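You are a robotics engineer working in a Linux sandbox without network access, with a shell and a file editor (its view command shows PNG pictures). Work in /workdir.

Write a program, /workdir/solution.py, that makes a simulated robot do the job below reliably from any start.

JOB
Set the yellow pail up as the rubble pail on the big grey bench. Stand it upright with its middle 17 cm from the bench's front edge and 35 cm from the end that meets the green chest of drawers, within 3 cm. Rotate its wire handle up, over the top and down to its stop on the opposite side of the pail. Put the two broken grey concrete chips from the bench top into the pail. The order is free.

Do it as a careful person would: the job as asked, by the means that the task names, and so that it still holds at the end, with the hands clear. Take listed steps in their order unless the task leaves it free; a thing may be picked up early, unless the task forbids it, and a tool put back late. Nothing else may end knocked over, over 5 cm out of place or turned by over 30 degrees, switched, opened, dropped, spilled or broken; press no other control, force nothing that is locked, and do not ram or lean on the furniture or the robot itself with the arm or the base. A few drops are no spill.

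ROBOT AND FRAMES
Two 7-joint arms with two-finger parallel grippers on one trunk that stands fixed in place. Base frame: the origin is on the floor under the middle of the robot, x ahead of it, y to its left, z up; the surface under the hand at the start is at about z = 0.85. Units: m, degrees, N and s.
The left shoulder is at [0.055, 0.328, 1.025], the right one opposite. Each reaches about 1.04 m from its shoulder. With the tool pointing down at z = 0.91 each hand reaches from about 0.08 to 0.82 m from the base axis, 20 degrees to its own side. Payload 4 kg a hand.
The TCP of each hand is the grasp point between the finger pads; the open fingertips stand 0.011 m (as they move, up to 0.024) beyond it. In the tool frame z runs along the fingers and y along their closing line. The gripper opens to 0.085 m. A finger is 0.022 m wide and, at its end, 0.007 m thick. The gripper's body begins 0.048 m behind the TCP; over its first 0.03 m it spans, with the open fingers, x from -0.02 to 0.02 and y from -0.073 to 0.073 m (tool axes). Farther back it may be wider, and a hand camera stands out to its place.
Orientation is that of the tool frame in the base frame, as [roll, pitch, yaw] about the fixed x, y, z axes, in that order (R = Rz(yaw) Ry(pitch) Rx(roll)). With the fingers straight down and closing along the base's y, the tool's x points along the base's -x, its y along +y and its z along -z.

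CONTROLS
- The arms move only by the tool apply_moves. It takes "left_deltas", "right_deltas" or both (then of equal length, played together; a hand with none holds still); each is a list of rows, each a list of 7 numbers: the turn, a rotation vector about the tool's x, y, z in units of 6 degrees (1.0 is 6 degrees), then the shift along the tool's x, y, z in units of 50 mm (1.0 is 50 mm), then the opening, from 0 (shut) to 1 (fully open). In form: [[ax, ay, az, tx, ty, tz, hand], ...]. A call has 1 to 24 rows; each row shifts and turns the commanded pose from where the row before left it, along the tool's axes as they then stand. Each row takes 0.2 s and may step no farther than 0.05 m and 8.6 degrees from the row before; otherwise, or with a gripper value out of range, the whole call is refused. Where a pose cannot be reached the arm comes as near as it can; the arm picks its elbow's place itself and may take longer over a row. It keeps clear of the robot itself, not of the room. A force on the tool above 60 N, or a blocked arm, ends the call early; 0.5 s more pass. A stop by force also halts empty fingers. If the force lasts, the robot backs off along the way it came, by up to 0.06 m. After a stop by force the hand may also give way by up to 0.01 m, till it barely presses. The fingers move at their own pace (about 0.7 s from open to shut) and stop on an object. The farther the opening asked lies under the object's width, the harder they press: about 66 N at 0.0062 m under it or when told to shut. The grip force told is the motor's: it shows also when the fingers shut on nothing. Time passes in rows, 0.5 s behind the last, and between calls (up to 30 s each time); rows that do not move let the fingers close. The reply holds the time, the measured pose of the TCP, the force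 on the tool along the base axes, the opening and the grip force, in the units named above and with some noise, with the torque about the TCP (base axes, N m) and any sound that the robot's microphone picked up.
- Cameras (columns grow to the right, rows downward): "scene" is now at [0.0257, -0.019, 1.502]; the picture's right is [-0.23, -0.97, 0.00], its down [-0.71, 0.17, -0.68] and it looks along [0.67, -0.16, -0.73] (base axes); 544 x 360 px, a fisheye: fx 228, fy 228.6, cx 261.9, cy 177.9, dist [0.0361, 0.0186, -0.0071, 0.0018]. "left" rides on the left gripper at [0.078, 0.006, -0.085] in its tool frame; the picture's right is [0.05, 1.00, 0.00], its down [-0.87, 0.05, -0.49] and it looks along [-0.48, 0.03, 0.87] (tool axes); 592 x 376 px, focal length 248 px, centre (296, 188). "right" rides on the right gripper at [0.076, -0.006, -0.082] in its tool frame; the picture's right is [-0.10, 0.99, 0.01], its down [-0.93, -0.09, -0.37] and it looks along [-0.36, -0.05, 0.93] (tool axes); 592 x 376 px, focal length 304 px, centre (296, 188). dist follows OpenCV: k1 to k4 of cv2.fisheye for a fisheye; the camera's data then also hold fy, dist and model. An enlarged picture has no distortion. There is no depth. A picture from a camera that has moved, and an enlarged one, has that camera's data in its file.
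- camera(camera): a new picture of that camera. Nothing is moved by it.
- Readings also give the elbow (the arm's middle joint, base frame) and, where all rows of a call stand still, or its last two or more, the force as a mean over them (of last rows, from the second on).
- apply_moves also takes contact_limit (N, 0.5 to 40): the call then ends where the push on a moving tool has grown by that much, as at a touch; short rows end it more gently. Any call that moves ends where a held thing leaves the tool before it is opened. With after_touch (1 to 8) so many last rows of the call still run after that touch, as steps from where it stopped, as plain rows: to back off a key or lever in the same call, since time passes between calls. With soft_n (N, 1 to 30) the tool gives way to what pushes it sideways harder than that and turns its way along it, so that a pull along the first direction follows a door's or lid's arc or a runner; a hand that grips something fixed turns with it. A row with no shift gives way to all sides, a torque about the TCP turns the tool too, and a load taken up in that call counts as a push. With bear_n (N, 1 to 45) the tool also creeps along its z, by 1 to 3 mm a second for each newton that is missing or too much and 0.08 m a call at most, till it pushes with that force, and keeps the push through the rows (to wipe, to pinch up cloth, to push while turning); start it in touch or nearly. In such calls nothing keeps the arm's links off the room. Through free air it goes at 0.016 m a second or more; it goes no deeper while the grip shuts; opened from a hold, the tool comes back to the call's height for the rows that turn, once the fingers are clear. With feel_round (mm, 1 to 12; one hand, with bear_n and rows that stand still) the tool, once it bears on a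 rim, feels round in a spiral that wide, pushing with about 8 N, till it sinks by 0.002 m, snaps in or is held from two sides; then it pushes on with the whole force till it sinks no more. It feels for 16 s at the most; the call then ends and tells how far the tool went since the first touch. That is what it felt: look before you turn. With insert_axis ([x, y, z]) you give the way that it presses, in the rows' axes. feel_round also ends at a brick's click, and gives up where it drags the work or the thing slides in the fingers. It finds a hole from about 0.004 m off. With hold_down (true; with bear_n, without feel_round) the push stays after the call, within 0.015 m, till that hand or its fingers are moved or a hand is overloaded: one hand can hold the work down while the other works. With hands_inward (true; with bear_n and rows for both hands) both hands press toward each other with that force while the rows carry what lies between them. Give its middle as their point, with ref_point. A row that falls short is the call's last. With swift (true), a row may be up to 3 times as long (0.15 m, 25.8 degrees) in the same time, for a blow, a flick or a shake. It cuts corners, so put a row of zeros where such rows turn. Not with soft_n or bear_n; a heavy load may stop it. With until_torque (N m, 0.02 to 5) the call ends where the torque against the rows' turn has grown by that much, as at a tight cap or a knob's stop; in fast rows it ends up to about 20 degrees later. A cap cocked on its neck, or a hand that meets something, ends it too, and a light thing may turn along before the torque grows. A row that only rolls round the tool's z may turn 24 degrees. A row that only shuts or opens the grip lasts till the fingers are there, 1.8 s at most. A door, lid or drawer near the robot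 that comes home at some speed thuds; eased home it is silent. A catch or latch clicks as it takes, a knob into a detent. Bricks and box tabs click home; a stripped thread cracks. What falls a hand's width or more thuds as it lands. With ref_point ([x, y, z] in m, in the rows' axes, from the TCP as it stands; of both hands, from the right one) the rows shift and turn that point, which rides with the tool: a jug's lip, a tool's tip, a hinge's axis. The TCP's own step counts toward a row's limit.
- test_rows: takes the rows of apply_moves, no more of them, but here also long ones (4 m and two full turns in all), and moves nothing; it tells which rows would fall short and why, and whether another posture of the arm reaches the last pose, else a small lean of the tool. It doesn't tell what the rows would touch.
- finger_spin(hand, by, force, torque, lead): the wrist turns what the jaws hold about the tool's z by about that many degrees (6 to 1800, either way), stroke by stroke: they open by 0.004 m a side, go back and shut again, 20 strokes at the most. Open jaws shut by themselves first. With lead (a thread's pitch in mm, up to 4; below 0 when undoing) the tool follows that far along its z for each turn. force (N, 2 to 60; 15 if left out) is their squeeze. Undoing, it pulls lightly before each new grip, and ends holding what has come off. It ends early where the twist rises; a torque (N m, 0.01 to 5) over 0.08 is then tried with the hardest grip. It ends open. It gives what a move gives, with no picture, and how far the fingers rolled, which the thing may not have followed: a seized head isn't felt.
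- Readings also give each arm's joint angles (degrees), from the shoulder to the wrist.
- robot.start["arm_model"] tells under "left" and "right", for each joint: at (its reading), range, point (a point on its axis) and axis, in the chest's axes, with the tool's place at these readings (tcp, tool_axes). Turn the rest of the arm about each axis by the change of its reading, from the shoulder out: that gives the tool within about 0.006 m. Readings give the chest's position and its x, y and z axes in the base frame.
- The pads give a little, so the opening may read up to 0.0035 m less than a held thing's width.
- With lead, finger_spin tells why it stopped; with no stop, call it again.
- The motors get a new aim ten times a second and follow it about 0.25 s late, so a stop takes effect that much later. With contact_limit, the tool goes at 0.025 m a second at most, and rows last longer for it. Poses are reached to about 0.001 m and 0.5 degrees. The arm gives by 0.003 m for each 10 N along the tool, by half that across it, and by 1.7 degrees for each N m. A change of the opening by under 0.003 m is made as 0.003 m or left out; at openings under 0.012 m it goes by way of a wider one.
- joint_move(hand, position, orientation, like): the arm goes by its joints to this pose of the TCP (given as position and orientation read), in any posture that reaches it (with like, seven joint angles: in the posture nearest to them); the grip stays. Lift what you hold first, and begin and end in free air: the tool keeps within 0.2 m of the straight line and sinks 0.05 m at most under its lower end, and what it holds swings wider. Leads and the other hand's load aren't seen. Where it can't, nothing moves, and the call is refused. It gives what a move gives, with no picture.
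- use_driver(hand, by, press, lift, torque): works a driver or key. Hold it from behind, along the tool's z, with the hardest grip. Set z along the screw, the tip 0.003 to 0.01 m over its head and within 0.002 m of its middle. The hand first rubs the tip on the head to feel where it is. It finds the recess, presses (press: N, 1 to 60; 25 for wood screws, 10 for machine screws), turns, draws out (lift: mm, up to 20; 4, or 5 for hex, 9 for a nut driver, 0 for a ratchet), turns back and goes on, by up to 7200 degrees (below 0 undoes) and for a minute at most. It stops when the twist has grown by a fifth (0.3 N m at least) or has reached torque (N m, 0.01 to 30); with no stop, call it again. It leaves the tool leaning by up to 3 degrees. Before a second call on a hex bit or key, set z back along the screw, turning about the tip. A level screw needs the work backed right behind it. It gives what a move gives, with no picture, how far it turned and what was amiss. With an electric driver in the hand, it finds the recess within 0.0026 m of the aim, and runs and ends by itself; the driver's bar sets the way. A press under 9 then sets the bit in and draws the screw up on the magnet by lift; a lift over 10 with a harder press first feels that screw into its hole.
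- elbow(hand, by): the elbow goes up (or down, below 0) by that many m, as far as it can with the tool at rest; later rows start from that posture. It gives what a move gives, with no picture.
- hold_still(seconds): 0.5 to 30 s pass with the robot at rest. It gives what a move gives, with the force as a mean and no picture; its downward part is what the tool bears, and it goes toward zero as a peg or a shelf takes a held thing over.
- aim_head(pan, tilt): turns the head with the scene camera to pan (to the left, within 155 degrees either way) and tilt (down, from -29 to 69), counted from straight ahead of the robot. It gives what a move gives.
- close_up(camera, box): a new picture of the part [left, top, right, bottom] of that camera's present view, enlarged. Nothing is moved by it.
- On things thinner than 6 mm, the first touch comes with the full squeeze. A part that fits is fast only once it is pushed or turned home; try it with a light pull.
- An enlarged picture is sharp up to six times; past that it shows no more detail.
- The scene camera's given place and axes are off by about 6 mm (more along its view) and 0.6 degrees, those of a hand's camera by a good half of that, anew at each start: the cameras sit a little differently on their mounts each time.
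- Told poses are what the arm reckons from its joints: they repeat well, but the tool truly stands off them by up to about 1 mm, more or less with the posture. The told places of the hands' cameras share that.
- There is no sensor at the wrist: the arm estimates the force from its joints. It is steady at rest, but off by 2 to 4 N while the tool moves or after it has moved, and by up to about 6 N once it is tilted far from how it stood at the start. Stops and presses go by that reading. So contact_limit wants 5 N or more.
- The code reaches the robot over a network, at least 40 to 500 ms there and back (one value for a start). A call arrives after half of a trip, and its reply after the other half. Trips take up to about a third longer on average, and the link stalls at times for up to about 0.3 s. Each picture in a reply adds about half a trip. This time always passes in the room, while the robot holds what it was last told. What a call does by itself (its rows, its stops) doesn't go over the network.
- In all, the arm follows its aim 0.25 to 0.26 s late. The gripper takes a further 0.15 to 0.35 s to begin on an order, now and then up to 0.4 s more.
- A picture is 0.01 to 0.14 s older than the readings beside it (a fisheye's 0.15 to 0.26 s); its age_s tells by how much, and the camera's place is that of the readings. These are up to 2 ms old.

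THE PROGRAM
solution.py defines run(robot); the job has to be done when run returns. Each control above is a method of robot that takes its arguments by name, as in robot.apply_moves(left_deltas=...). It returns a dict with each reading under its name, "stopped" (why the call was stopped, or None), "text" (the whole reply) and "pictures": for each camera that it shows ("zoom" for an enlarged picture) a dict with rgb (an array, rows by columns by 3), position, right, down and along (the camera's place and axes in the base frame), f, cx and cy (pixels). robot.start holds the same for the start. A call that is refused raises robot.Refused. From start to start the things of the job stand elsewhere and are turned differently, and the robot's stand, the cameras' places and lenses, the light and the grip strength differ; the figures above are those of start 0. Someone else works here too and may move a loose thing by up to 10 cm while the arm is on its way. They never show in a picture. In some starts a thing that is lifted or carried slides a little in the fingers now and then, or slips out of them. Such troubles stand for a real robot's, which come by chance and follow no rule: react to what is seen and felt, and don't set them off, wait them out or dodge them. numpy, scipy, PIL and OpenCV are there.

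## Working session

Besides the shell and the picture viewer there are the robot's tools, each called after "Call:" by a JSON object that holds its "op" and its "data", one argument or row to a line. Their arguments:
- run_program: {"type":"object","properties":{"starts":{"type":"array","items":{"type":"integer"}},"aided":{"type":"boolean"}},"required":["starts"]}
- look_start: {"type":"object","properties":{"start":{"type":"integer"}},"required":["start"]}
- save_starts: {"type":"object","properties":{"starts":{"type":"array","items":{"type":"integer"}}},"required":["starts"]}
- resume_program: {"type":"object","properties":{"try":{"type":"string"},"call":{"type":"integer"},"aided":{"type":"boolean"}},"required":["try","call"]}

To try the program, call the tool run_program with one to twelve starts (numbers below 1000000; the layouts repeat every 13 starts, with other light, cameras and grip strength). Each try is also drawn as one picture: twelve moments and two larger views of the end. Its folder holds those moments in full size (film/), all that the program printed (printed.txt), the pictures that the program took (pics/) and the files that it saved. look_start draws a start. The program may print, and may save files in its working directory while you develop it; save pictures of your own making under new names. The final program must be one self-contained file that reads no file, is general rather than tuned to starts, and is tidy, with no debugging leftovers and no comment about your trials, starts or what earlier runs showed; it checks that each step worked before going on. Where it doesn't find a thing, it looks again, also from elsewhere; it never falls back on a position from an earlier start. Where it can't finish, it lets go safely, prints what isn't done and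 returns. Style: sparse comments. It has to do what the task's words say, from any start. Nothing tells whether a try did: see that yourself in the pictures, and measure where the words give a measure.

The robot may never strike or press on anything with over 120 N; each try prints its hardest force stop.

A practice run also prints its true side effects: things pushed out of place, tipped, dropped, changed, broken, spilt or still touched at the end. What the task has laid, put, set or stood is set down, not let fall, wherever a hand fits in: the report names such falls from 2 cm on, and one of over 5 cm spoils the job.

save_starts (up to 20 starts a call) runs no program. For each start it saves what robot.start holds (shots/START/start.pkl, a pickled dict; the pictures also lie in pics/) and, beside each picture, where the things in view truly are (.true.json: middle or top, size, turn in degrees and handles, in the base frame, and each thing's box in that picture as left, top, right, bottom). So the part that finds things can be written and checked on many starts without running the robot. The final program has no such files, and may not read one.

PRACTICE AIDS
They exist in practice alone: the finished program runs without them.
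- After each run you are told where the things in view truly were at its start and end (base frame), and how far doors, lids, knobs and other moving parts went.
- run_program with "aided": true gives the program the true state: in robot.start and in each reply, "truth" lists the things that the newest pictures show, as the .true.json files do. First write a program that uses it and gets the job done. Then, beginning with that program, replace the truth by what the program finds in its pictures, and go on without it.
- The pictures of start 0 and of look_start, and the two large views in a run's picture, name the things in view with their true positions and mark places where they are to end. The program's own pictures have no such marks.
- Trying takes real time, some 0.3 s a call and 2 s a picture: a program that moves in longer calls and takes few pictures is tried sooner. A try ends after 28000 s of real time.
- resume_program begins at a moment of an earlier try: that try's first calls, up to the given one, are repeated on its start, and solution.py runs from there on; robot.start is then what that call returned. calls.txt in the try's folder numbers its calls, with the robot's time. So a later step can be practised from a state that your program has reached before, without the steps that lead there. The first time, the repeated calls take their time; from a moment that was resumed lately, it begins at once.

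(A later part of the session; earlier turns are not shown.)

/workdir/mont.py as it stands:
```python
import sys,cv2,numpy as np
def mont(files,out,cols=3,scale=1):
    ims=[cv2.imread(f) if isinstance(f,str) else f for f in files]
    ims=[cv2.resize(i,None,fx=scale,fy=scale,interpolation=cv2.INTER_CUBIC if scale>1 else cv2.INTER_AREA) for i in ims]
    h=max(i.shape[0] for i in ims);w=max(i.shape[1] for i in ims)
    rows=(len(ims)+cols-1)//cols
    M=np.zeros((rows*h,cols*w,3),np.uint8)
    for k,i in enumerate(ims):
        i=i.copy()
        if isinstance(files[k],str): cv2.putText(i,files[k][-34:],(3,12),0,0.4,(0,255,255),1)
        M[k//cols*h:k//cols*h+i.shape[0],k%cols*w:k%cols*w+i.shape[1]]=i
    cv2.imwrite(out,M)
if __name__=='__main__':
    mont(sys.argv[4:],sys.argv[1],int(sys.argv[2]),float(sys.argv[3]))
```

View /workdir/v/a.png

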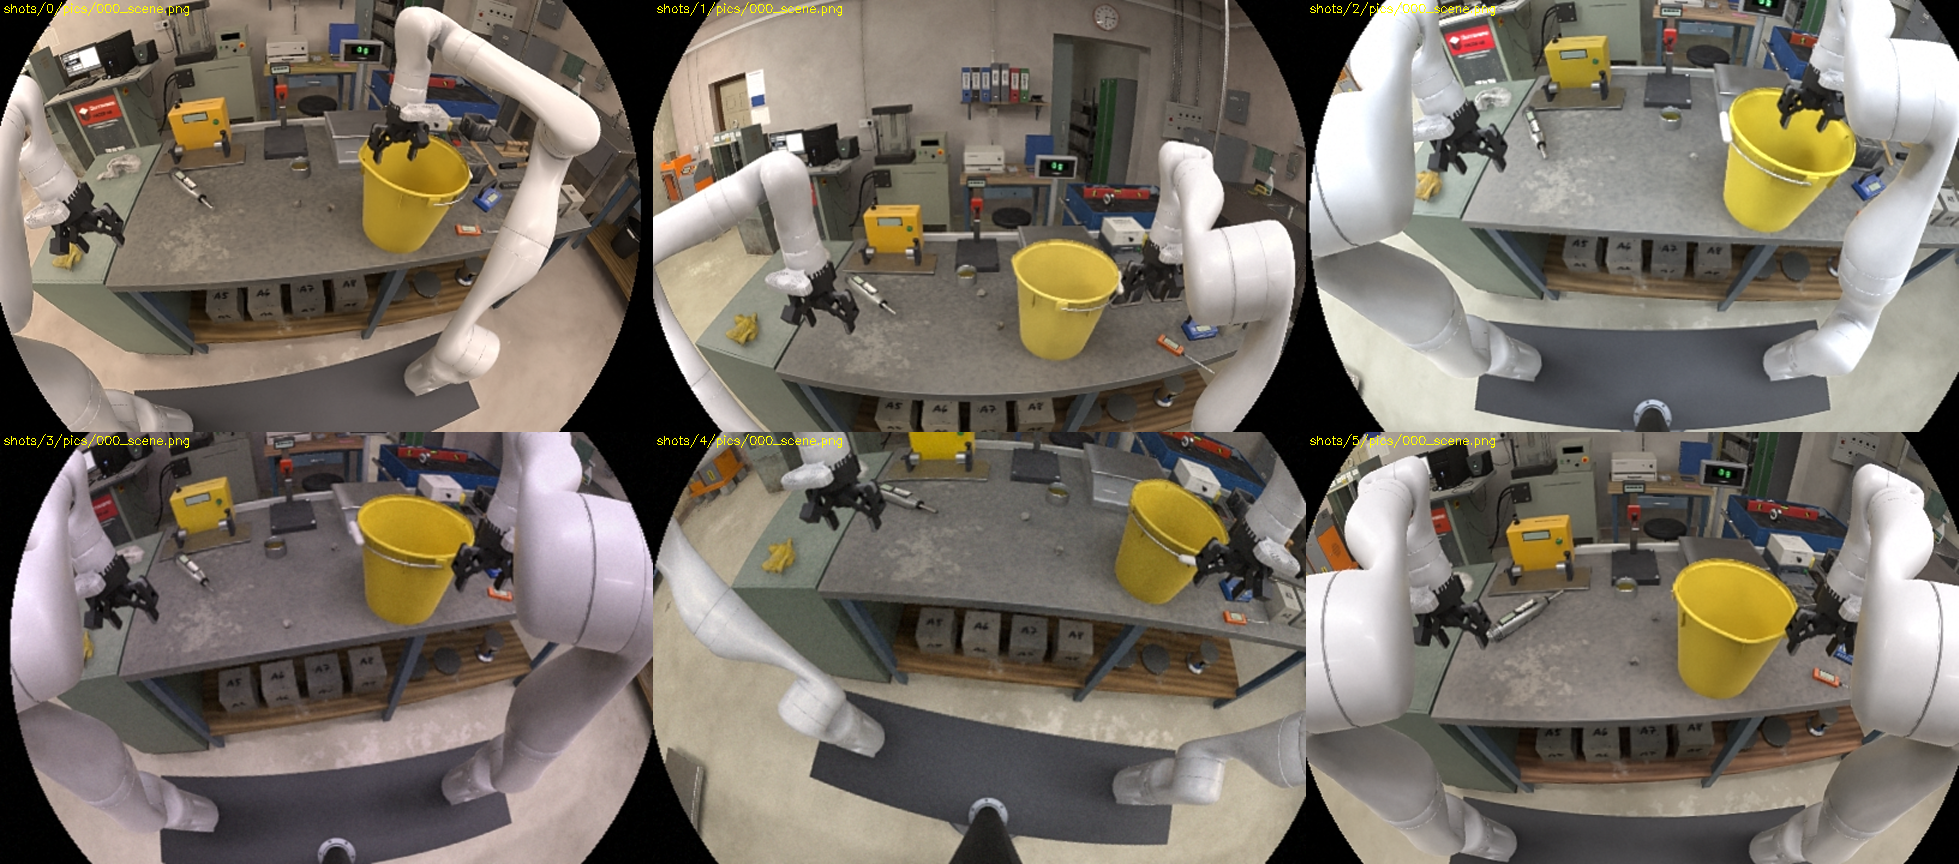

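View /workdir/v/b.png

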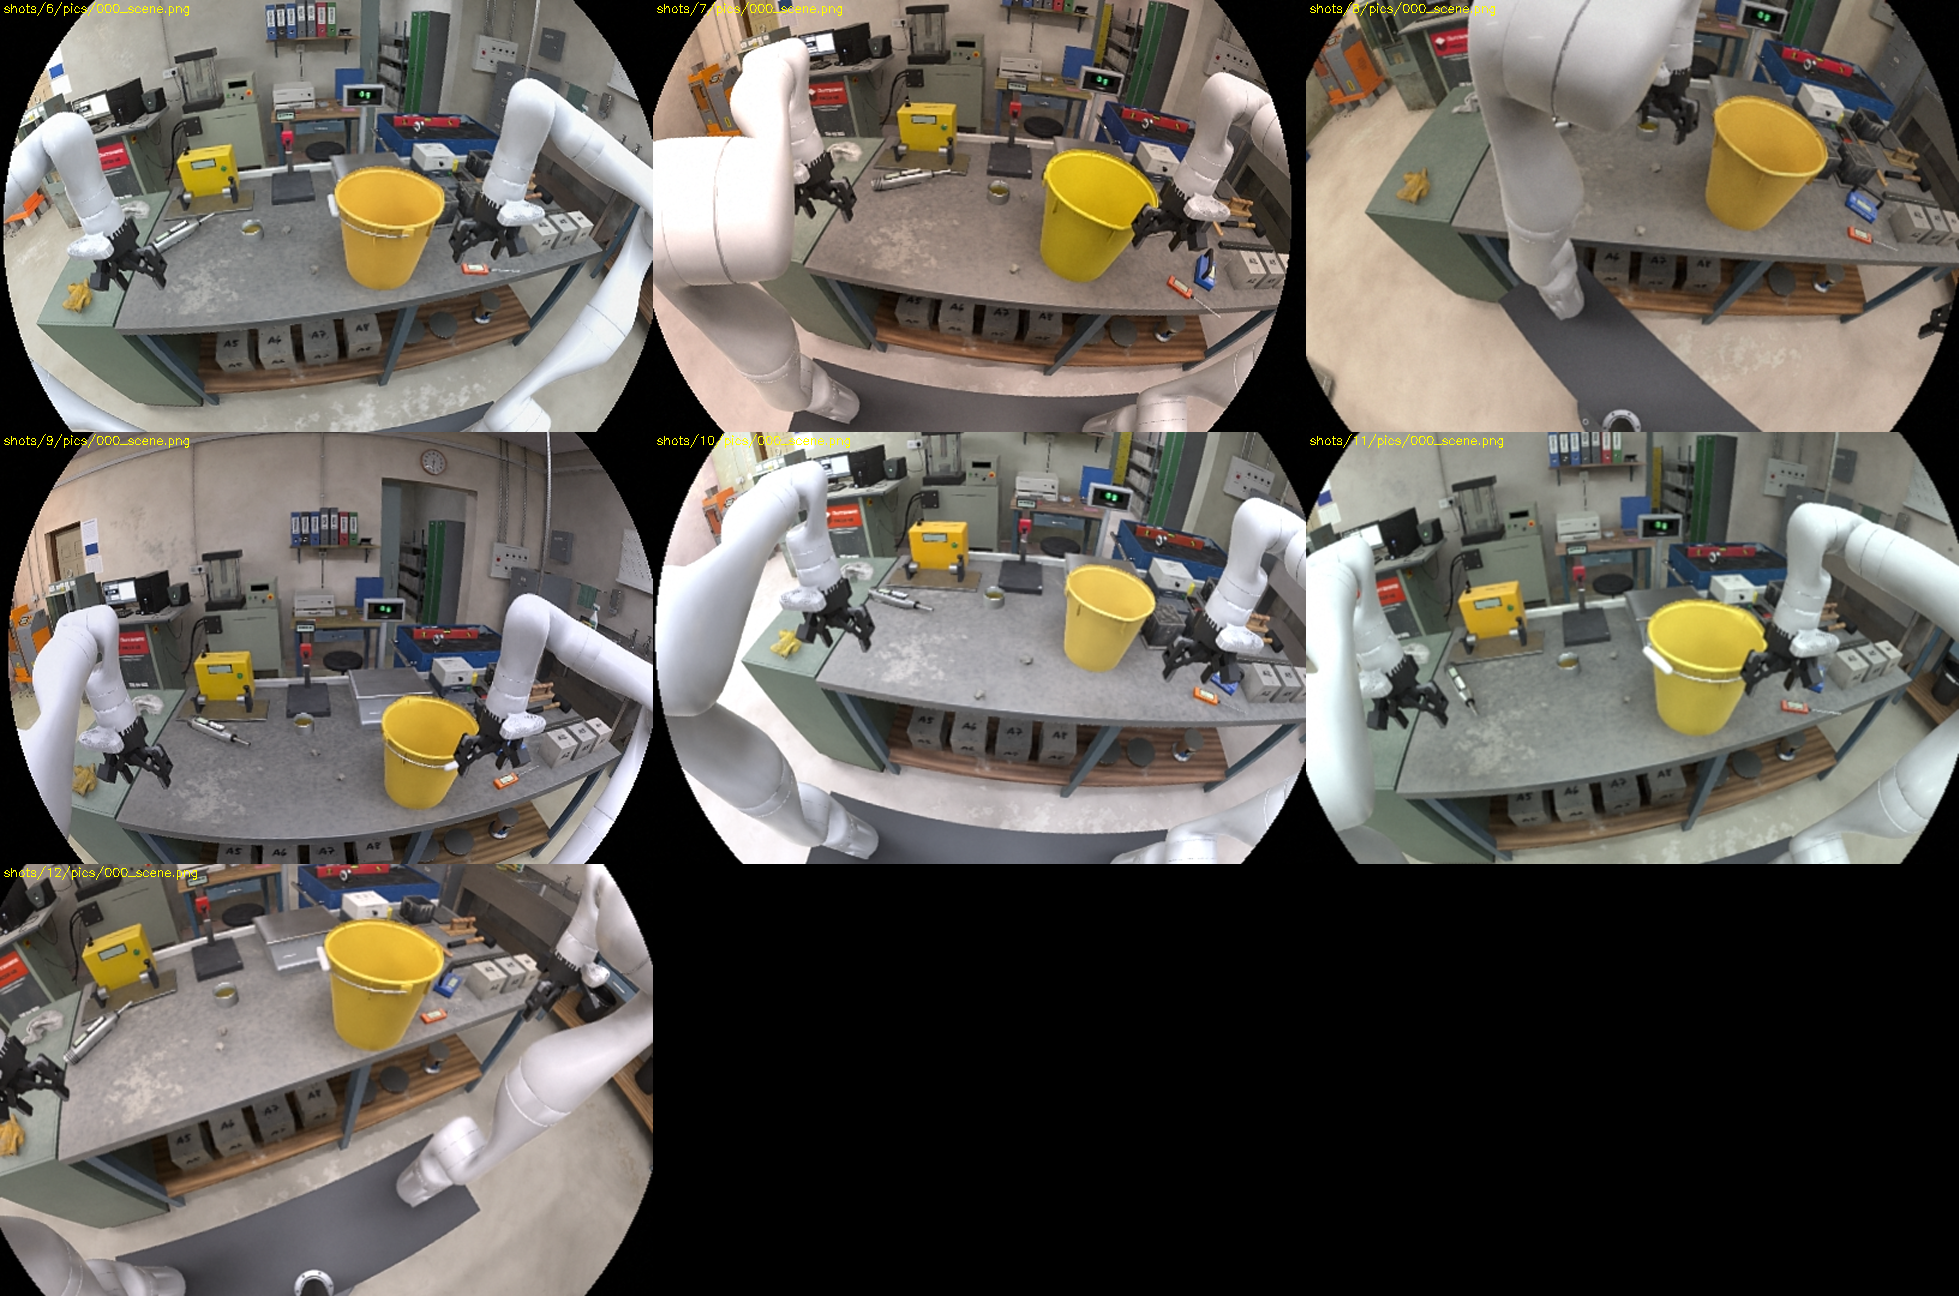

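```bash
cd /workdir && cat > solution.py <<'E'
import numpy as np, pickle
def run(robot):
    print(robot.start.get('truth'))
    r=robot.aim_head(pan=-10,tilt=42)
    print(r['text']); print(r.keys(), r['pictures'].keys())
    r=robot.camera(camera='scene')
    print(r['text']); print(r.keys())
    for box in ([250,80,400,220],[270,95,330,145],[300,120,380,175],[180,140,280,210],[60,160,200,290]):
        r=robot.close_up(camera='scene',box=box)
        print(r['text'])
        for c,p in r['pictures'].items(): print(c,{a:(b if a!='rgb' else b.shape) for a,b in p.items()})
    r=robot.test_rows(right_deltas=[[0,0,0,0,0,-4,1],[0,0,0,0,0,-4,1],[0,0,0,0,0,-4,1],[0,0,0,-8,0,0,1]])
    print(r)
    r=robot.apply_moves(right_deltas=[[0,0,0,0,0,-1,1]]*5)
    print(r['text'], r['pictures'].keys())
    r=robot.joint_move(hand='right',position=[0.55,-0.2,1.35],orientation=[180,0,180])
    print(r['text'])
    r=robot.camera(camera='right')
    print(r.get('truth'))
    import inspect
    print([a for a in dir(robot) if not a.startswith('_')])
E
```

```text
(no output)
```

Call:
{"op": "run_program", "data": {
  "starts": [6],
  "aided": true
}}

```text
start 6: the program crashed; ended at 7 s after 10 calls; force stops 0; side effects: none; picture: runs/003_start6/film.png
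truly, at the start (base frame, m): bucket middle [0.637, -0.221, 0.982], turned -178.0 degrees; second bucket handle middle [0.632, -0.085, 1.09], turned to 93.0 degrees (shut 93.0, open -93.0); concrete chip middle [0.831, 0.077, 0.858], turned -48.0 degrees; concrete chip middle [0.63, -0.01, 0.857], turned 8.0 degrees; probe thermometer middle [0.541, -0.592, 0.855], turned -103.0 degrees
truly, at the end (base frame, m): bucket middle [0.637, -0.221, 0.982], turned -178.0 degrees; second bucket handle middle [0.632, -0.085, 1.09], turned to 93.0 degrees (shut 93.0, open -93.0); concrete chip middle [0.831, 0.077, 0.858], turned -48.0 degrees; concrete chip middle [0.63, -0.01, 0.857], turned 8.0 degrees
truly, parts that move: second bucket handle turns from 93 (shut) to -93 (open) degrees: 93 at the start, 93 to 93 on the way, 93 at the end
 m and 0.0 degrees; no clear posture reaches the last pose from here)', 'truth': [{'name': 'bucket', 'centre': [0.637, -0.221, 0.982], 'size': [0.288, 0.284, 0.273], 'yaw': -178.0, 'tilt': 0, 'foot_top_z': [0.845, 1.118]}, {'name': 'second bucket handle', 'centre': [0.632, -0.085, 1.09], 'handles': [[0.632, -0.071, 1.09]], 'moves': 'turns', 'axis': [-1.0, -0.03, 0.0], 'pivot': [0.637, -0.221, 1.097], 'now': 93.0, 'shut_open': [93.0, -93.0]}, {'name': 'concrete chip', 'centre': [0.831, 0.077, 0.858], 'size': [0.042, 0.033, 0.026], 'yaw': -48.0, 'tilt': 0, 'foot_top_z': [0.845, 0.871]}, {'name': 'concrete chip', 'centre': [0.63, -0.01, 0.857], 'size': [0.036, 0.029, 0.025], 'yaw': 8.0, 'tilt': 0, 'foot_top_z': [0.845, 0.87]}, {'name': 'probe thermometer', 'centre': [0.541, -0.592, 0.855], 'size': [0.22, 0.036, 0.02], 'yaw': -103.0, 'tilt': 0, 'foot_top_z': [0.845, 0.865]}], 'pictures': {}}
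clock: 7.0
left_position: [0.3737, 0.335, 1.1293]
left_orientation: [179.9, 0.0, -180.0]
left_contact_force: [0.0, -0.7, -0.8]
left_wrist_torque: [0.11, -0.03, -0.05]
left_width: 0.0852
left_finger_force: 0.0
left_joint angles: [106.1, -29.6, 69.0, 92.8, 27.8, 97.8, 144.1]
left_elbow: [0.1249, 0.5218, 1.394]
right_position: [0.3728, -0.3354, 1.2803]
right_orientation: [180.0, 0.2, -179.9]
right_contact_force: [0.9, -0.5, -0.8]
right_wrist_torque: [0.13, 0.08, 0.06]
right_width: 0.0852
right_finger_force: 0.1
right_joint angles: [119.0, -7.2, 110.7, 59.5, 7.6, 117.5, 175.5]
right_elbow: [0.095, -0.364, 1.4429]
right hand out of reach, approached as far as the arm can: row 4 (row 4: joint 6, 7 at its end (1 is at the shoulder); short by 0.049 m and 0.0 degrees)
right joints allow a turn about the tool's z of: [350.0, 0.0]
chest position: [-0.0001, -0.0001, 1.0247]
chest axes: [[1.0, 0.0, 0.0], [0.0, 1.0, 0.0], [0.0, 0.0, 1.0]]
head pan, tilt: [-10.0, 42.0] dict_keys([])
Traceback (most recent call last):
  File "solution.py", line 16, in run
    r=robot.joint_move(hand='right',position=[0.55,-0.2,1.35],orientation=[180,0,180])
Refused: it found no way there; nothing moved
```

```bash
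cd /workdir && ls -R runs/003_start6; cat runs/003_start6/calls.txt; cut -c1-700 runs/003_start6/printed.txt | head -80; python3 mont.py v/a.png 3 1 runs/003_start6/pics/*zoom*.png
```

```text
runs/003_start6:
calls.txt
film
film.png
pics
printed.txt
solution.py

runs/003_start6/film:
00_0s.png
01_0s.png
02_2s.png
03_2s.png
04_2s.png
05_2s.png
06_7s.png
07_7s.png
08_7s.png
09_7s.png
10_7s.png
11_7s.png

runs/003_start6/pics:
000_left.json
000_left.png
000_right.json
000_right.png
000_scene.json
000_scene.png
002_scene.json
002_scene.png
003_zoom.json
003_zoom.png
004_zoom.json
004_zoom.png
005_zoom.json
005_zoom.png
006_zoom.json
006_zoom.png
007_zoom.json
007_zoom.png
1 1.2 s aim_head
2 1.5 s camera
3 1.9 s close_up
4 2.3 s close_up
5 2.7 s close_up
6 3.1 s close_up
7 3.5 s close_up
8 3.9 s test_rows
9 7.0 s apply_moves
[{'name': 'bucket', 'centre': [0.637, -0.221, 0.982], 'size': [0.288, 0.284, 0.273], 'yaw': -178.0, 'tilt': 0, 'foot_top_z': [0.845, 1.118]}, {'name': 'second bucket handle', 'centre': [0.632, -0.085, 1.09], 'handles': [[0.632, -0.071, 1.09]], 'moves': 'turns', 'axis': [-1.0, -0.03, 0.0], 'pivot': [0.637, -0.221, 1.097], 'now': 93.0, 'shut_open': [93.0, -93.0]}, {'name': 'concrete chip', 'centre': [0.831, 0.077, 0.858], 'size': [0.042, 0.033, 0.026], 'yaw': -48.0, 'tilt': 0, 'foot_top_z': [0.845, 0.871]}, {'name': 'concrete chip', 'centre': [0.63, -0.01, 0.857], 'size': [0.036, 0.029, 0.025], 'yaw': 8.0, 'tilt': 0, 'foot_top_z': [0.845, 0.87]}, {'name': 'probe thermometer', 'centre': [0.541,
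clock: 1.2
left_position: [0.3737, 0.335, 1.1293]
left_orientation: [179.9, 0.0, -180.0]
left_contact_force: [0.0, -0.3, 0.0]
left_wrist_torque: [0.04, 0.0, 0.01]
left_width: 0.0852
left_finger_force: 0.0
left_joint angles: [106.1, -29.6, 69.0, 92.8, 27.8, 97.8, 144.1]
left_elbow: [0.1249, 0.5218, 1.394]
right_position: [0.3734, -0.3353, 1.1293]
right_orientation: [180.0, 0.0, -179.9]
right_contact_force: [0.1, 0.0, 0.2]
right_wrist_torque: [-0.02, 0.02, 0.0]
right_width: 0.0852
right_finger_force: 0.2
right_joint angles: [115.0, -40.0, 61.6, 92.8, 36.0, 105.6, 130.8]
right_elbow: [0.1809, -0.5682, 1.3508]
chest position: [-0.0001, -0.0001, 1.0247]
chest axes: [[1.0, 0.0, 0.0], [0.0, 1.0, 0.0], [0.0, 0.0, 1.0]]
head pan, tilt: [-10.0, 42.0]
dict_keys(['stopped', 'text', 'clock', 'left_position', 'left_orientation', 'left_contact_force', 'left_wrist_torque', 'left_width', 'left_finger_force', 'left_joint angles', 'left_elbow', 'right_position', 'right_orientation', 'right_contact_force', 'right_wrist_torque', 'right_width', 'right_finger_force', 'right_joint angles', 'right_elbow', 'chest position', 'chest axes', 'head pan, tilt', 'truth', 'pictures']) dict_keys([])
taken
dict_keys(['stopped', 'text', 'taken', 'truth', 'pictures'])
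3.15 times; it has an f, cx and cy of its own
zoom {'position': array([ 0.0306, -0.0153,  1.5092]), 'right': array([-0.1739, -0.9848,  0.    ]), 'down': array([-0.6593,  0.1164, -0.7428]), 'along': array([ 0.7315, -0.1291, -0.6695]), 'f': 747.3, 'cx': 93.7, 'cy': 425.2, 'age_s': 0.203, 'rgb': (544, 544, 3)}
8.52 times; it has an f, cx and cy of its own
zoom {'position': array([ 0.0306, -0.0153,  1.5092]), 'right': array([-0.1739, -0.9848,  0.    ]), 'down': array([-0.6593,  0.1164, -0.7428]), 'along': array([ 0.7315, -0.1291, -0.6695]), 'f': 2021.5, 'cx': 70.0, 'cy': 903.0, 'age_s': 0.204, 'rgb': (544, 544, 3)}
6.12 times; it has an f, cx and cy of its own
zoom {'position': array([ 0.0306, -0.0153,  1.5092]), 'right': array([-0.1739, -0.9848,  0.    ]), 'down': array([-0.6593,  0.1164, -0.7428]), 'along': array([ 0.7315, -0.1291, -0.6695]), 'f': 1451.6, 'cx': -136.8, 'cy': 555.3, 'age_s': 0.204, 'rgb': (544, 544, 3)}
5.10 times; it has an f, cx and cy of its own
zoom {'position': array([ 0.0306, -0.0153,  1.5092]), 'right': array([-0.1739, -0.9848,  0.    ]), 'down': array([-0.6593,  0.1164, -0.7428]), 'along': array([ 0.7315, -0.1291, -0.6695]), 'f': 1209.1, 'cx': 532.4, 'cy': 358.2, 'age_s': 0.219, 'rgb': (544, 544, 3)}
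2.28 times; it has an f, cx and cy of its own
zoom {'position': array([ 0.0306, -0.0153,  1.5092]), 'right': array([-0.1739, -0.9848,  0.    ]), 'down': array([-0.6593,  0.1164, -0.7428]), 'along': array([ 0.7315, -0.1291, -0.6695]), 'f': 540.7, 'cx': 728.0, 'cy': 154.0, 'age_s': 0.21, 'rgb': (544, 544, 3)}
{'stopped': None, 'text': 'right hand would fall short: row 1, 2, 3, 4 (row 1: joint 6, 7 at its end (1 is at the shoulder); short by 0.049 m and 0.0 degrees; no clear posture reaches the last pose from here)', 'right hand would fall short': 'row 1, 2, 3, 4 (row 1: joint 6, 7 at its end (1 is at the shoulder); short by 0.049 m and 0.0 degrees; no clear posture reaches the last pose from here)', 'truth': [{'name': 'bucket', 'centre': [0.637, -0.221, 0.982], 'size': [0.288, 0.284, 0.273], 'yaw': -178.0, 'tilt': 0, 'foot_top_z': [0.845, 1.118]}, {'name': 'second bucket handle', 'centre': [0.632, -0.085, 1.09], 'handles': [[0.632, -0.071, 1.09]], 'moves': 'turns', 'axis': [-1.0, -0.03, 0.0], 'pi
clock: 7.0
left_position: [0.3737, 0.335, 1.1293]
left_orientation: [179.9, 0.0, -180.0]
left_contact_force: [0.0, -0.7, -0.8]
left_wrist_torque: [0.11, -0.03, -0.05]
left_width: 0.0852
left_finger_force: 0.0
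left_joint angles: [106.1, -29.6, 69.0, 92.8, 27.8, 97.8, 144.1]
left_elbow: [0.1249, 0.5218, 1.394]
right_position: [0.3728, -0.3354, 1.2803]
right_orientation: [180.0, 0.2, -179.9]
right_contact_force: [0.9, -0.5, -0.8]
right_wrist_torque: [0.13, 0.08, 0.06]
right_width: 0.0852
right_finger_force: 0.1
right_joint angles: [119.0, -7.2, 110.7, 59.5, 7.6, 117.5, 175.5]
right_elbow: [0.095, -0.364, 1.4429]
right hand out of reach, approached as far as the arm can: row 4 (row 4: joint 6, 7 at its end (1 is at the shoulder); short by 0.049 m and 0.0 degrees)
right joints allow a turn about the tool's z of: [350.0, 0.0]
chest position: [-0.0001, -0.0001, 1.0247]
chest axes: [[1.0, 0.0, 0.0], [0.0, 1.0, 0.0], [0.0, 0.0, 1.0]]
head pan, tilt: [-10.0, 42.0] dict_keys([])
Traceback (most recent call last):
  File "solution.py", line 16, in run
    r=robot.joint_move(hand='right',position=[0.55,-0.2,1.35],orientation=[180,0,180])
Refused: it found no way there; nothing moved
```

View /workdir/v/a.png

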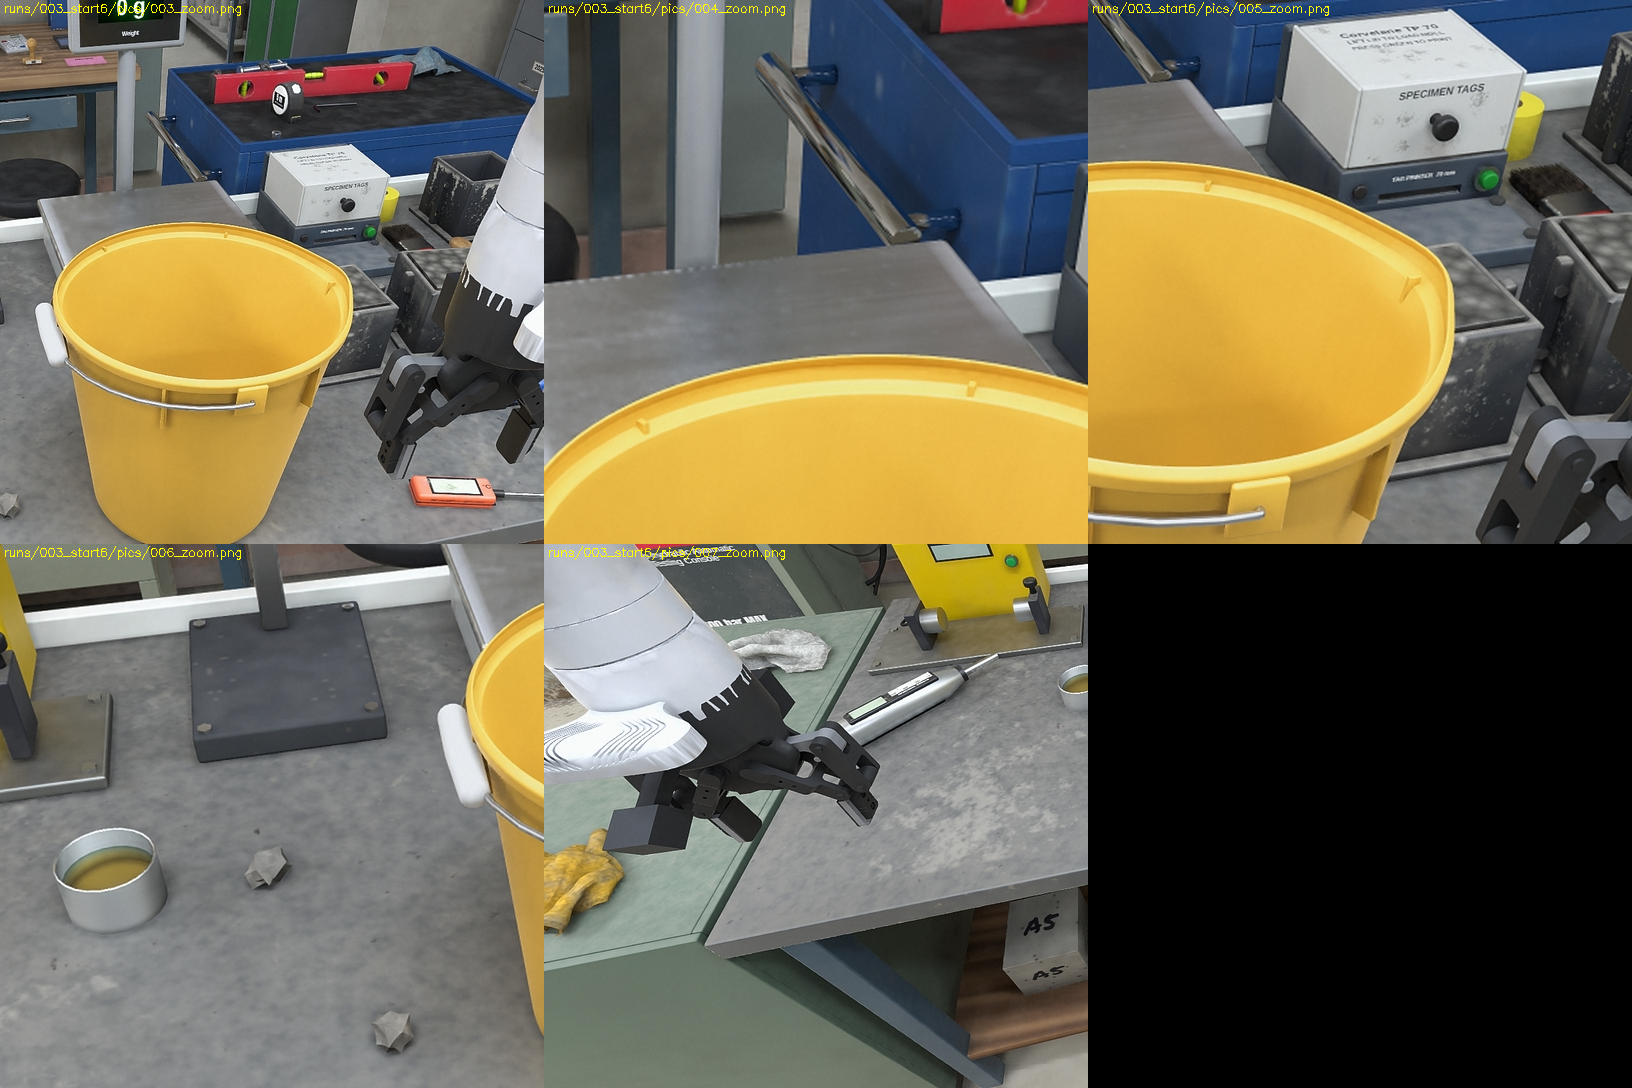

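View /workdir/runs/003_start6/film.png

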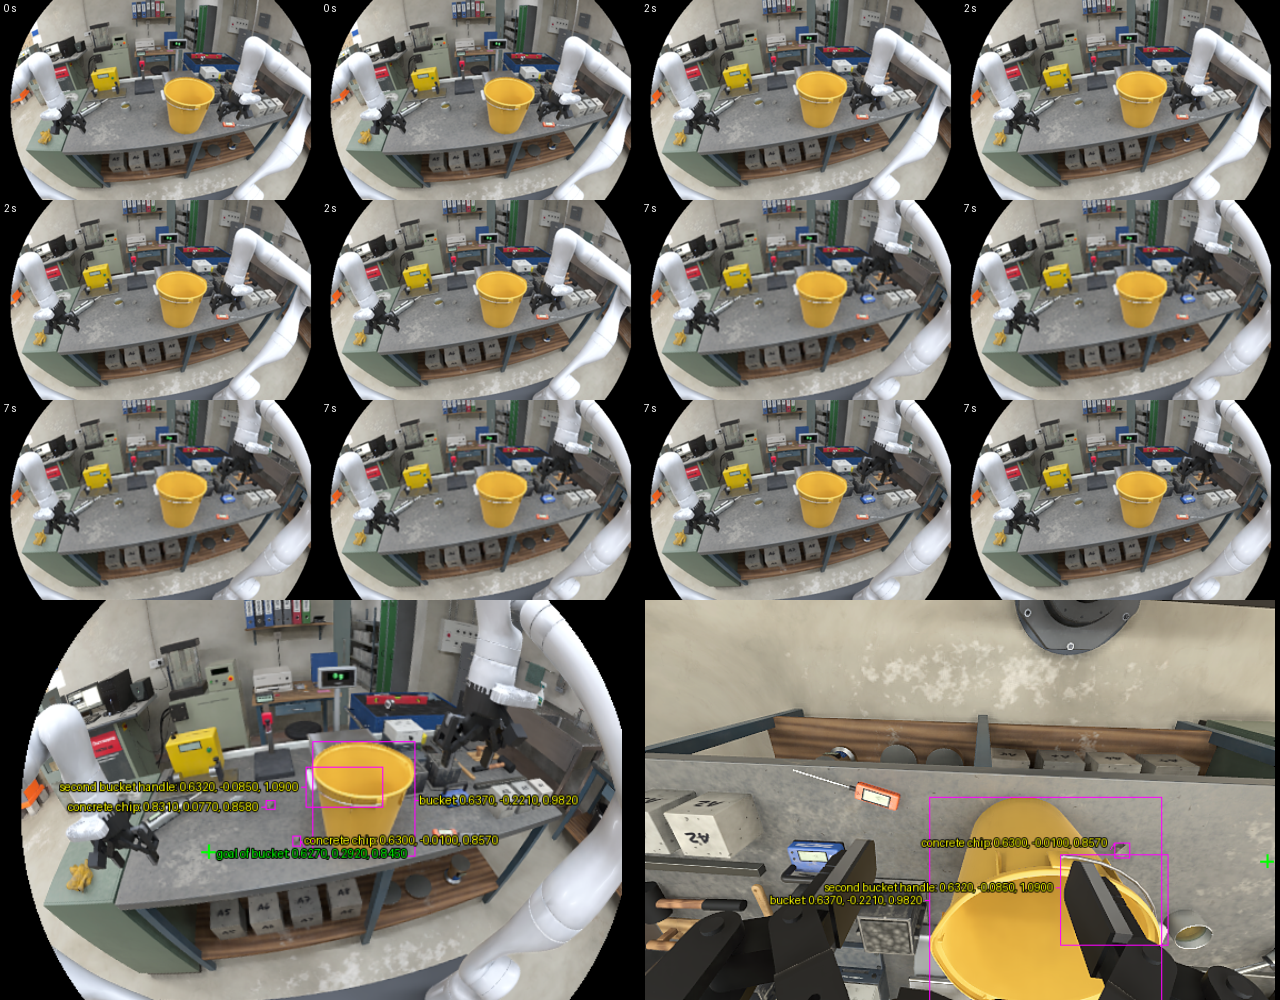

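Call:
{"op": "save_starts", "data": {
  "starts": [13,26,39,21,34,47,60,14,15,16,17,18,19,20,22,23,24,25,38,51]
}}

```text
shots/13: start.pkl, pics/000_scene.true.json, pics/000_right.true.json, pics/000_left.true.json
shots/26: start.pkl, pics/000_scene.true.json, pics/000_right.true.json, pics/000_left.true.json
shots/39: start.pkl, pics/000_scene.true.json, pics/000_right.true.json, pics/000_left.true.json
shots/21: start.pkl, pics/000_scene.true.json, pics/000_right.true.json, pics/000_left.true.json
shots/34: start.pkl, pics/000_scene.true.json, pics/000_right.true.json, pics/000_left.true.json
shots/47: start.pkl, pics/000_scene.true.json, pics/000_right.true.json, pics/000_left.true.json
shots/60: start.pkl, pics/000_scene.true.json, pics/000_right.true.json, pics/000_left.true.json
shots/14: start.pkl, pics/000_scene.true.json, pics/000_right.true.json, pics/000_left.true.json
shots/15: start.pkl, pics/000_scene.true.json, pics/000_right.true.json, pics/000_left.true.json
shots/16: start.pkl, pics/000_scene.true.json, pics/000_right.true.json, pics/000_left.true.json
shots/17: start.pkl, pics/000_scene.true.json, pics/000_right.true.json, pics/000_left.true.json
start 18: the simulator could not run this start; take another
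shots/19: start.pkl, pics/000_scene.true.json, pics/000_right.true.json, pics/000_left.true.json
shots/20: start.pkl, pics/000_scene.true.json, pics/000_right.true.json, pics/000_left.true.json
shots/22: start.pkl, pics/000_scene.true.json, pics/000_right.true.json, pics/000_left.true.json
shots/23: start.pkl, pics/000_scene.true.json, pics/000_right.true.json, pics/000_left.true.json
shots/24: start.pkl, pics/000_scene.true.json, pics/000_right.true.json, pics/000_left.true.json
shots/25: start.pkl, pics/000_scene.true.json, pics/000_right.true.json, pics/000_left.true.json
shots/38: start.pkl, pics/000_scene.true.json, pics/000_right.true.json, pics/000_left.true.json
shots/51: start.pkl, pics/000_scene.true.json, pics/000_right.true.json, pics/000_left.true.json
```

```bash
cd /workdir && cat > lst.py <<'E'
import json,pickle,os
ids=sorted(map(int,os.listdir('shots')),key=lambda i:(i%13,i))
for i in ids:
    d=pickle.load(open(f'shots/{i}/start.pkl','rb'))
    s=f"{i%13} {i} L{[round(v,2) for v in d['left_position'][:2]]} R{[round(v,2) for v in d['right_position'][:2]]} j1 {d['left_joint angles'][0]:.0f} {d['right_joint angles'][0]:.0f}"
    for t in json.load(open(f'shots/{i}/pics/000_scene.true.json'))['things']:
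        n=t['name']
        if n=='bucket': s+=f" P{t['centre'][:2]} y{t['yaw']:.0f} s{t['size'][0]} z{t['foot_top_z'][0]}"
        if n=='concrete chip': s+=f" c{t['centre'][:2]}"+(f"t{t['tilt']}" if t['tilt'] else '')
        if n=='main bench': s+=f" B{t['centre'][:2]} {t['yaw']} {t['size']}"
        if n=='mould oil pot': s+=f" oil{t['centre'][:2]}"
    print(s)
E
python3 lst.py
```

```text
0 0 L[0.37, 0.34] R[0.5, -0.34] j1 -108 134 P[0.5, -0.403] y-12 s0.287 z0.85 c[0.659, -0.113]
0 13 L[0.37, 0.33] R[0.5, -0.34] j1 -108 134 P[0.5, -0.403] y-12 s0.287 z0.85 c[0.659, -0.113]
0 26 L[0.37, 0.34] R[0.5, -0.34] j1 -106 29 P[0.5, -0.403] y-12 s0.287 z0.85 c[0.659, -0.113] c[0.619, -0.217]
0 39 L[0.37, 0.33] R[0.5, -0.34] j1 -108 27 P[0.5, -0.403] y-12 s0.287 z0.85 c[0.659, -0.113]
1 1 L[0.37, 0.34] R[0.5, -0.34] j1 109 39 P[0.649, -0.175] y-15 s0.28 z0.848 c[0.829, 0.058] c[0.674, -0.006]
1 14 L[0.37, 0.33] R[0.37, -0.34] j1 -109 -109 P[0.649, -0.175] y-15 s0.28 z0.848 c[0.829, 0.058] c[0.674, -0.006]
2 2 L[0.37, 0.34] R[0.5, -0.34] j1 -108 39 P[0.501, -0.317] y176 s0.299 z0.846 c[0.661, -0.131]
2 15 L[0.37, 0.34] R[0.5, -0.34] j1 105 134 P[0.501, -0.317] y176 s0.299 z0.846 c[0.661, -0.131]
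3 3 L[0.37, 0.34] R[0.37, -0.34] j1 -109 -110 P[0.613, -0.282] y-177 s0.292 z0.848 c[0.876, -0.112] c[0.543, 0.062]
3 16 L[0.37, 0.34] R[0.37, -0.33] j1 113 83 P[0.613, -0.282] y-177 s0.292 z0.848 c[0.543, 0.062]Traceback (most recent call last):
  File "/workdir/lst.py", line 10, in <module>
    if n=='main bench': s+=f" B{t['centre'][:2]} {t['yaw']} {t['size']}"
                                ~^^^^^^^^^^
KeyError: 'centre'
```

```bash
cd /workdir && sed -i "s/B{t\['centre'\]\[:2\]}/B{t['top'][:2]}/" lst.py && python3 lst.py | tail -23; python3 mont.py v/a.png 3 1.1 shots/{8,21,34,47,60}/pics/000_scene.png shots/8/pics/000_left.png
```

```text
3 16 L[0.37, 0.34] R[0.37, -0.33] j1 113 83 P[0.613, -0.282] y-177 s0.292 z0.848 c[0.543, 0.062]
4 4 L[0.37, 0.34] R[0.37, -0.34] j1 110 80 P[0.629, -0.333] y-85 s0.266 z0.843 B[0.889, -0.315] -85.0 [1.84, 0.76] c[0.773, 0.048] c[0.648, -0.066]
4 17 L[0.37, 0.34] R[0.37, -0.34] j1 101 112 P[0.629, -0.333] y-85 s0.266 z0.843 c[0.773, 0.048] c[0.648, -0.066]
5 5 L[0.37, 0.34] R[0.37, -0.34] j1 -109 -109 P[0.546, -0.221] y84 s0.286 z0.853 c[0.745, -0.058] c[0.558, 0.007]
6 6 L[0.37, 0.34] R[0.37, -0.34] j1 106 115 P[0.637, -0.221] y-178 s0.288 z0.845 c[0.831, 0.077] c[0.63, -0.01]
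6 19 L[0.37, 0.34] R[0.37, -0.34] j1 -110 115 P[0.637, -0.221] y-178 s0.288 z0.845 c[0.63, -0.01]
7 7 L[0.37, 0.34] R[0.37, -0.34] j1 -109 83 P[0.573, -0.268] y88 s0.296 z0.846 c[0.806, -0.114] c[0.487, -0.079]
7 20 L[0.37, 0.34] R[0.37, -0.34] j1 -109 83 P[0.573, -0.268] y88 s0.296 z0.846 c[0.806, -0.114] c[0.487, -0.079]
8 8 L[0.37, 0.34] R[0.37, -0.34] j1 -108 117 P[0.599, 0.176] y109 s0.285 z0.844 c[0.504, 0.431] c[0.305, 0.307] oil[0.615, 0.567]
8 21 L[0.37, 0.34] R[0.37, -0.34] j1 -109 117 P[0.599, 0.176] y109 s0.285 z0.844 c[0.504, 0.431] c[0.305, 0.307] oil[0.615, 0.567]
8 34 L[0.37, 0.34] R[0.37, -0.33] j1 -109 117 P[0.599, 0.176] y109 s0.285 z0.844 c[0.504, 0.431] c[0.305, 0.307] oil[0.615, 0.567]
8 47 L[0.37, 0.34] R[0.37, -0.34] j1 -110 117 P[0.599, 0.176] y109 s0.285 z0.844 c[0.504, 0.431] c[0.305, 0.307] oil[0.615, 0.567]
8 60 L[0.37, 0.34] R[0.37, -0.34] j1 -109 117 P[0.599, 0.176] y109 s0.285 z0.844 c[0.504, 0.431] c[0.305, 0.307] oil[0.615, 0.567]
9 9 L[0.37, 0.34] R[0.37, -0.34] j1 -107 113 P[0.586, -0.307] y-79 s0.263 z0.842 B[0.849, -0.326] -89.0 [1.84, 0.76] c[0.762, -0.004] c[0.641, -0.079]
9 22 L[0.37, 0.34] R[0.37, -0.34] j1 -109 80 P[0.586, -0.307] y-79 s0.263 z0.842 B[0.849, -0.326] -89.0 [1.84, 0.76] c[0.762, -0.004] c[0.641, -0.079]
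10 10 L[0.37, 0.34] R[0.37, -0.34] j1 -106 80 P[0.714, -0.25] y97 s0.26 z0.846 c[0.634, -0.033] c[0.488, 0.087]
10 23 L[0.37, 0.33] R[0.37, -0.34] j1 -109 80 P[0.714, -0.25] y97 s0.26 z0.846 c[0.634, -0.033] c[0.488, 0.087]
11 11 L[0.37, 0.33] R[0.37, -0.34] j1 -109 83 P[0.582, -0.282] y-156 s0.298 z0.851 c[0.633, -0.085]
11 24 L[0.37, 0.33] R[0.37, -0.34] j1 113 83 P[0.582, -0.282] y-156 s0.298 z0.851 c[0.633, -0.085]
12 12 L[0.37, 0.34] R[0.2, -0.64] j1 -109 -91 P[0.525, -0.439] y166 s0.293 z0.84 B[0.822, -0.403] -91.0 [1.84, 0.76] c[0.67, -0.013] c[0.609, 0.006]
12 25 L[0.37, 0.34] R[0.2, -0.64] j1 -109 -91 P[0.525, -0.439] y166 s0.293 z0.84 B[0.822, -0.403] -91.0 [1.84, 0.76] c[0.67, -0.013] c[0.609, 0.006]
12 38 L[0.37, 0.34] R[0.37, -0.34] j1 -68 80 P[0.525, -0.439] y166 s0.293 z0.84 B[0.822, -0.403] -91.0 [1.84, 0.76] c[0.67, -0.013] c[0.609, 0.006]
12 51 L[0.37, 0.33] R[0.2, -0.64] j1 -109 -91 P[0.525, -0.439] y166 s0.293 z0.84 B[0.822, -0.403] -91.0 [1.84, 0.76] c[0.67, -0.013] c[0.609, 0.006]
```

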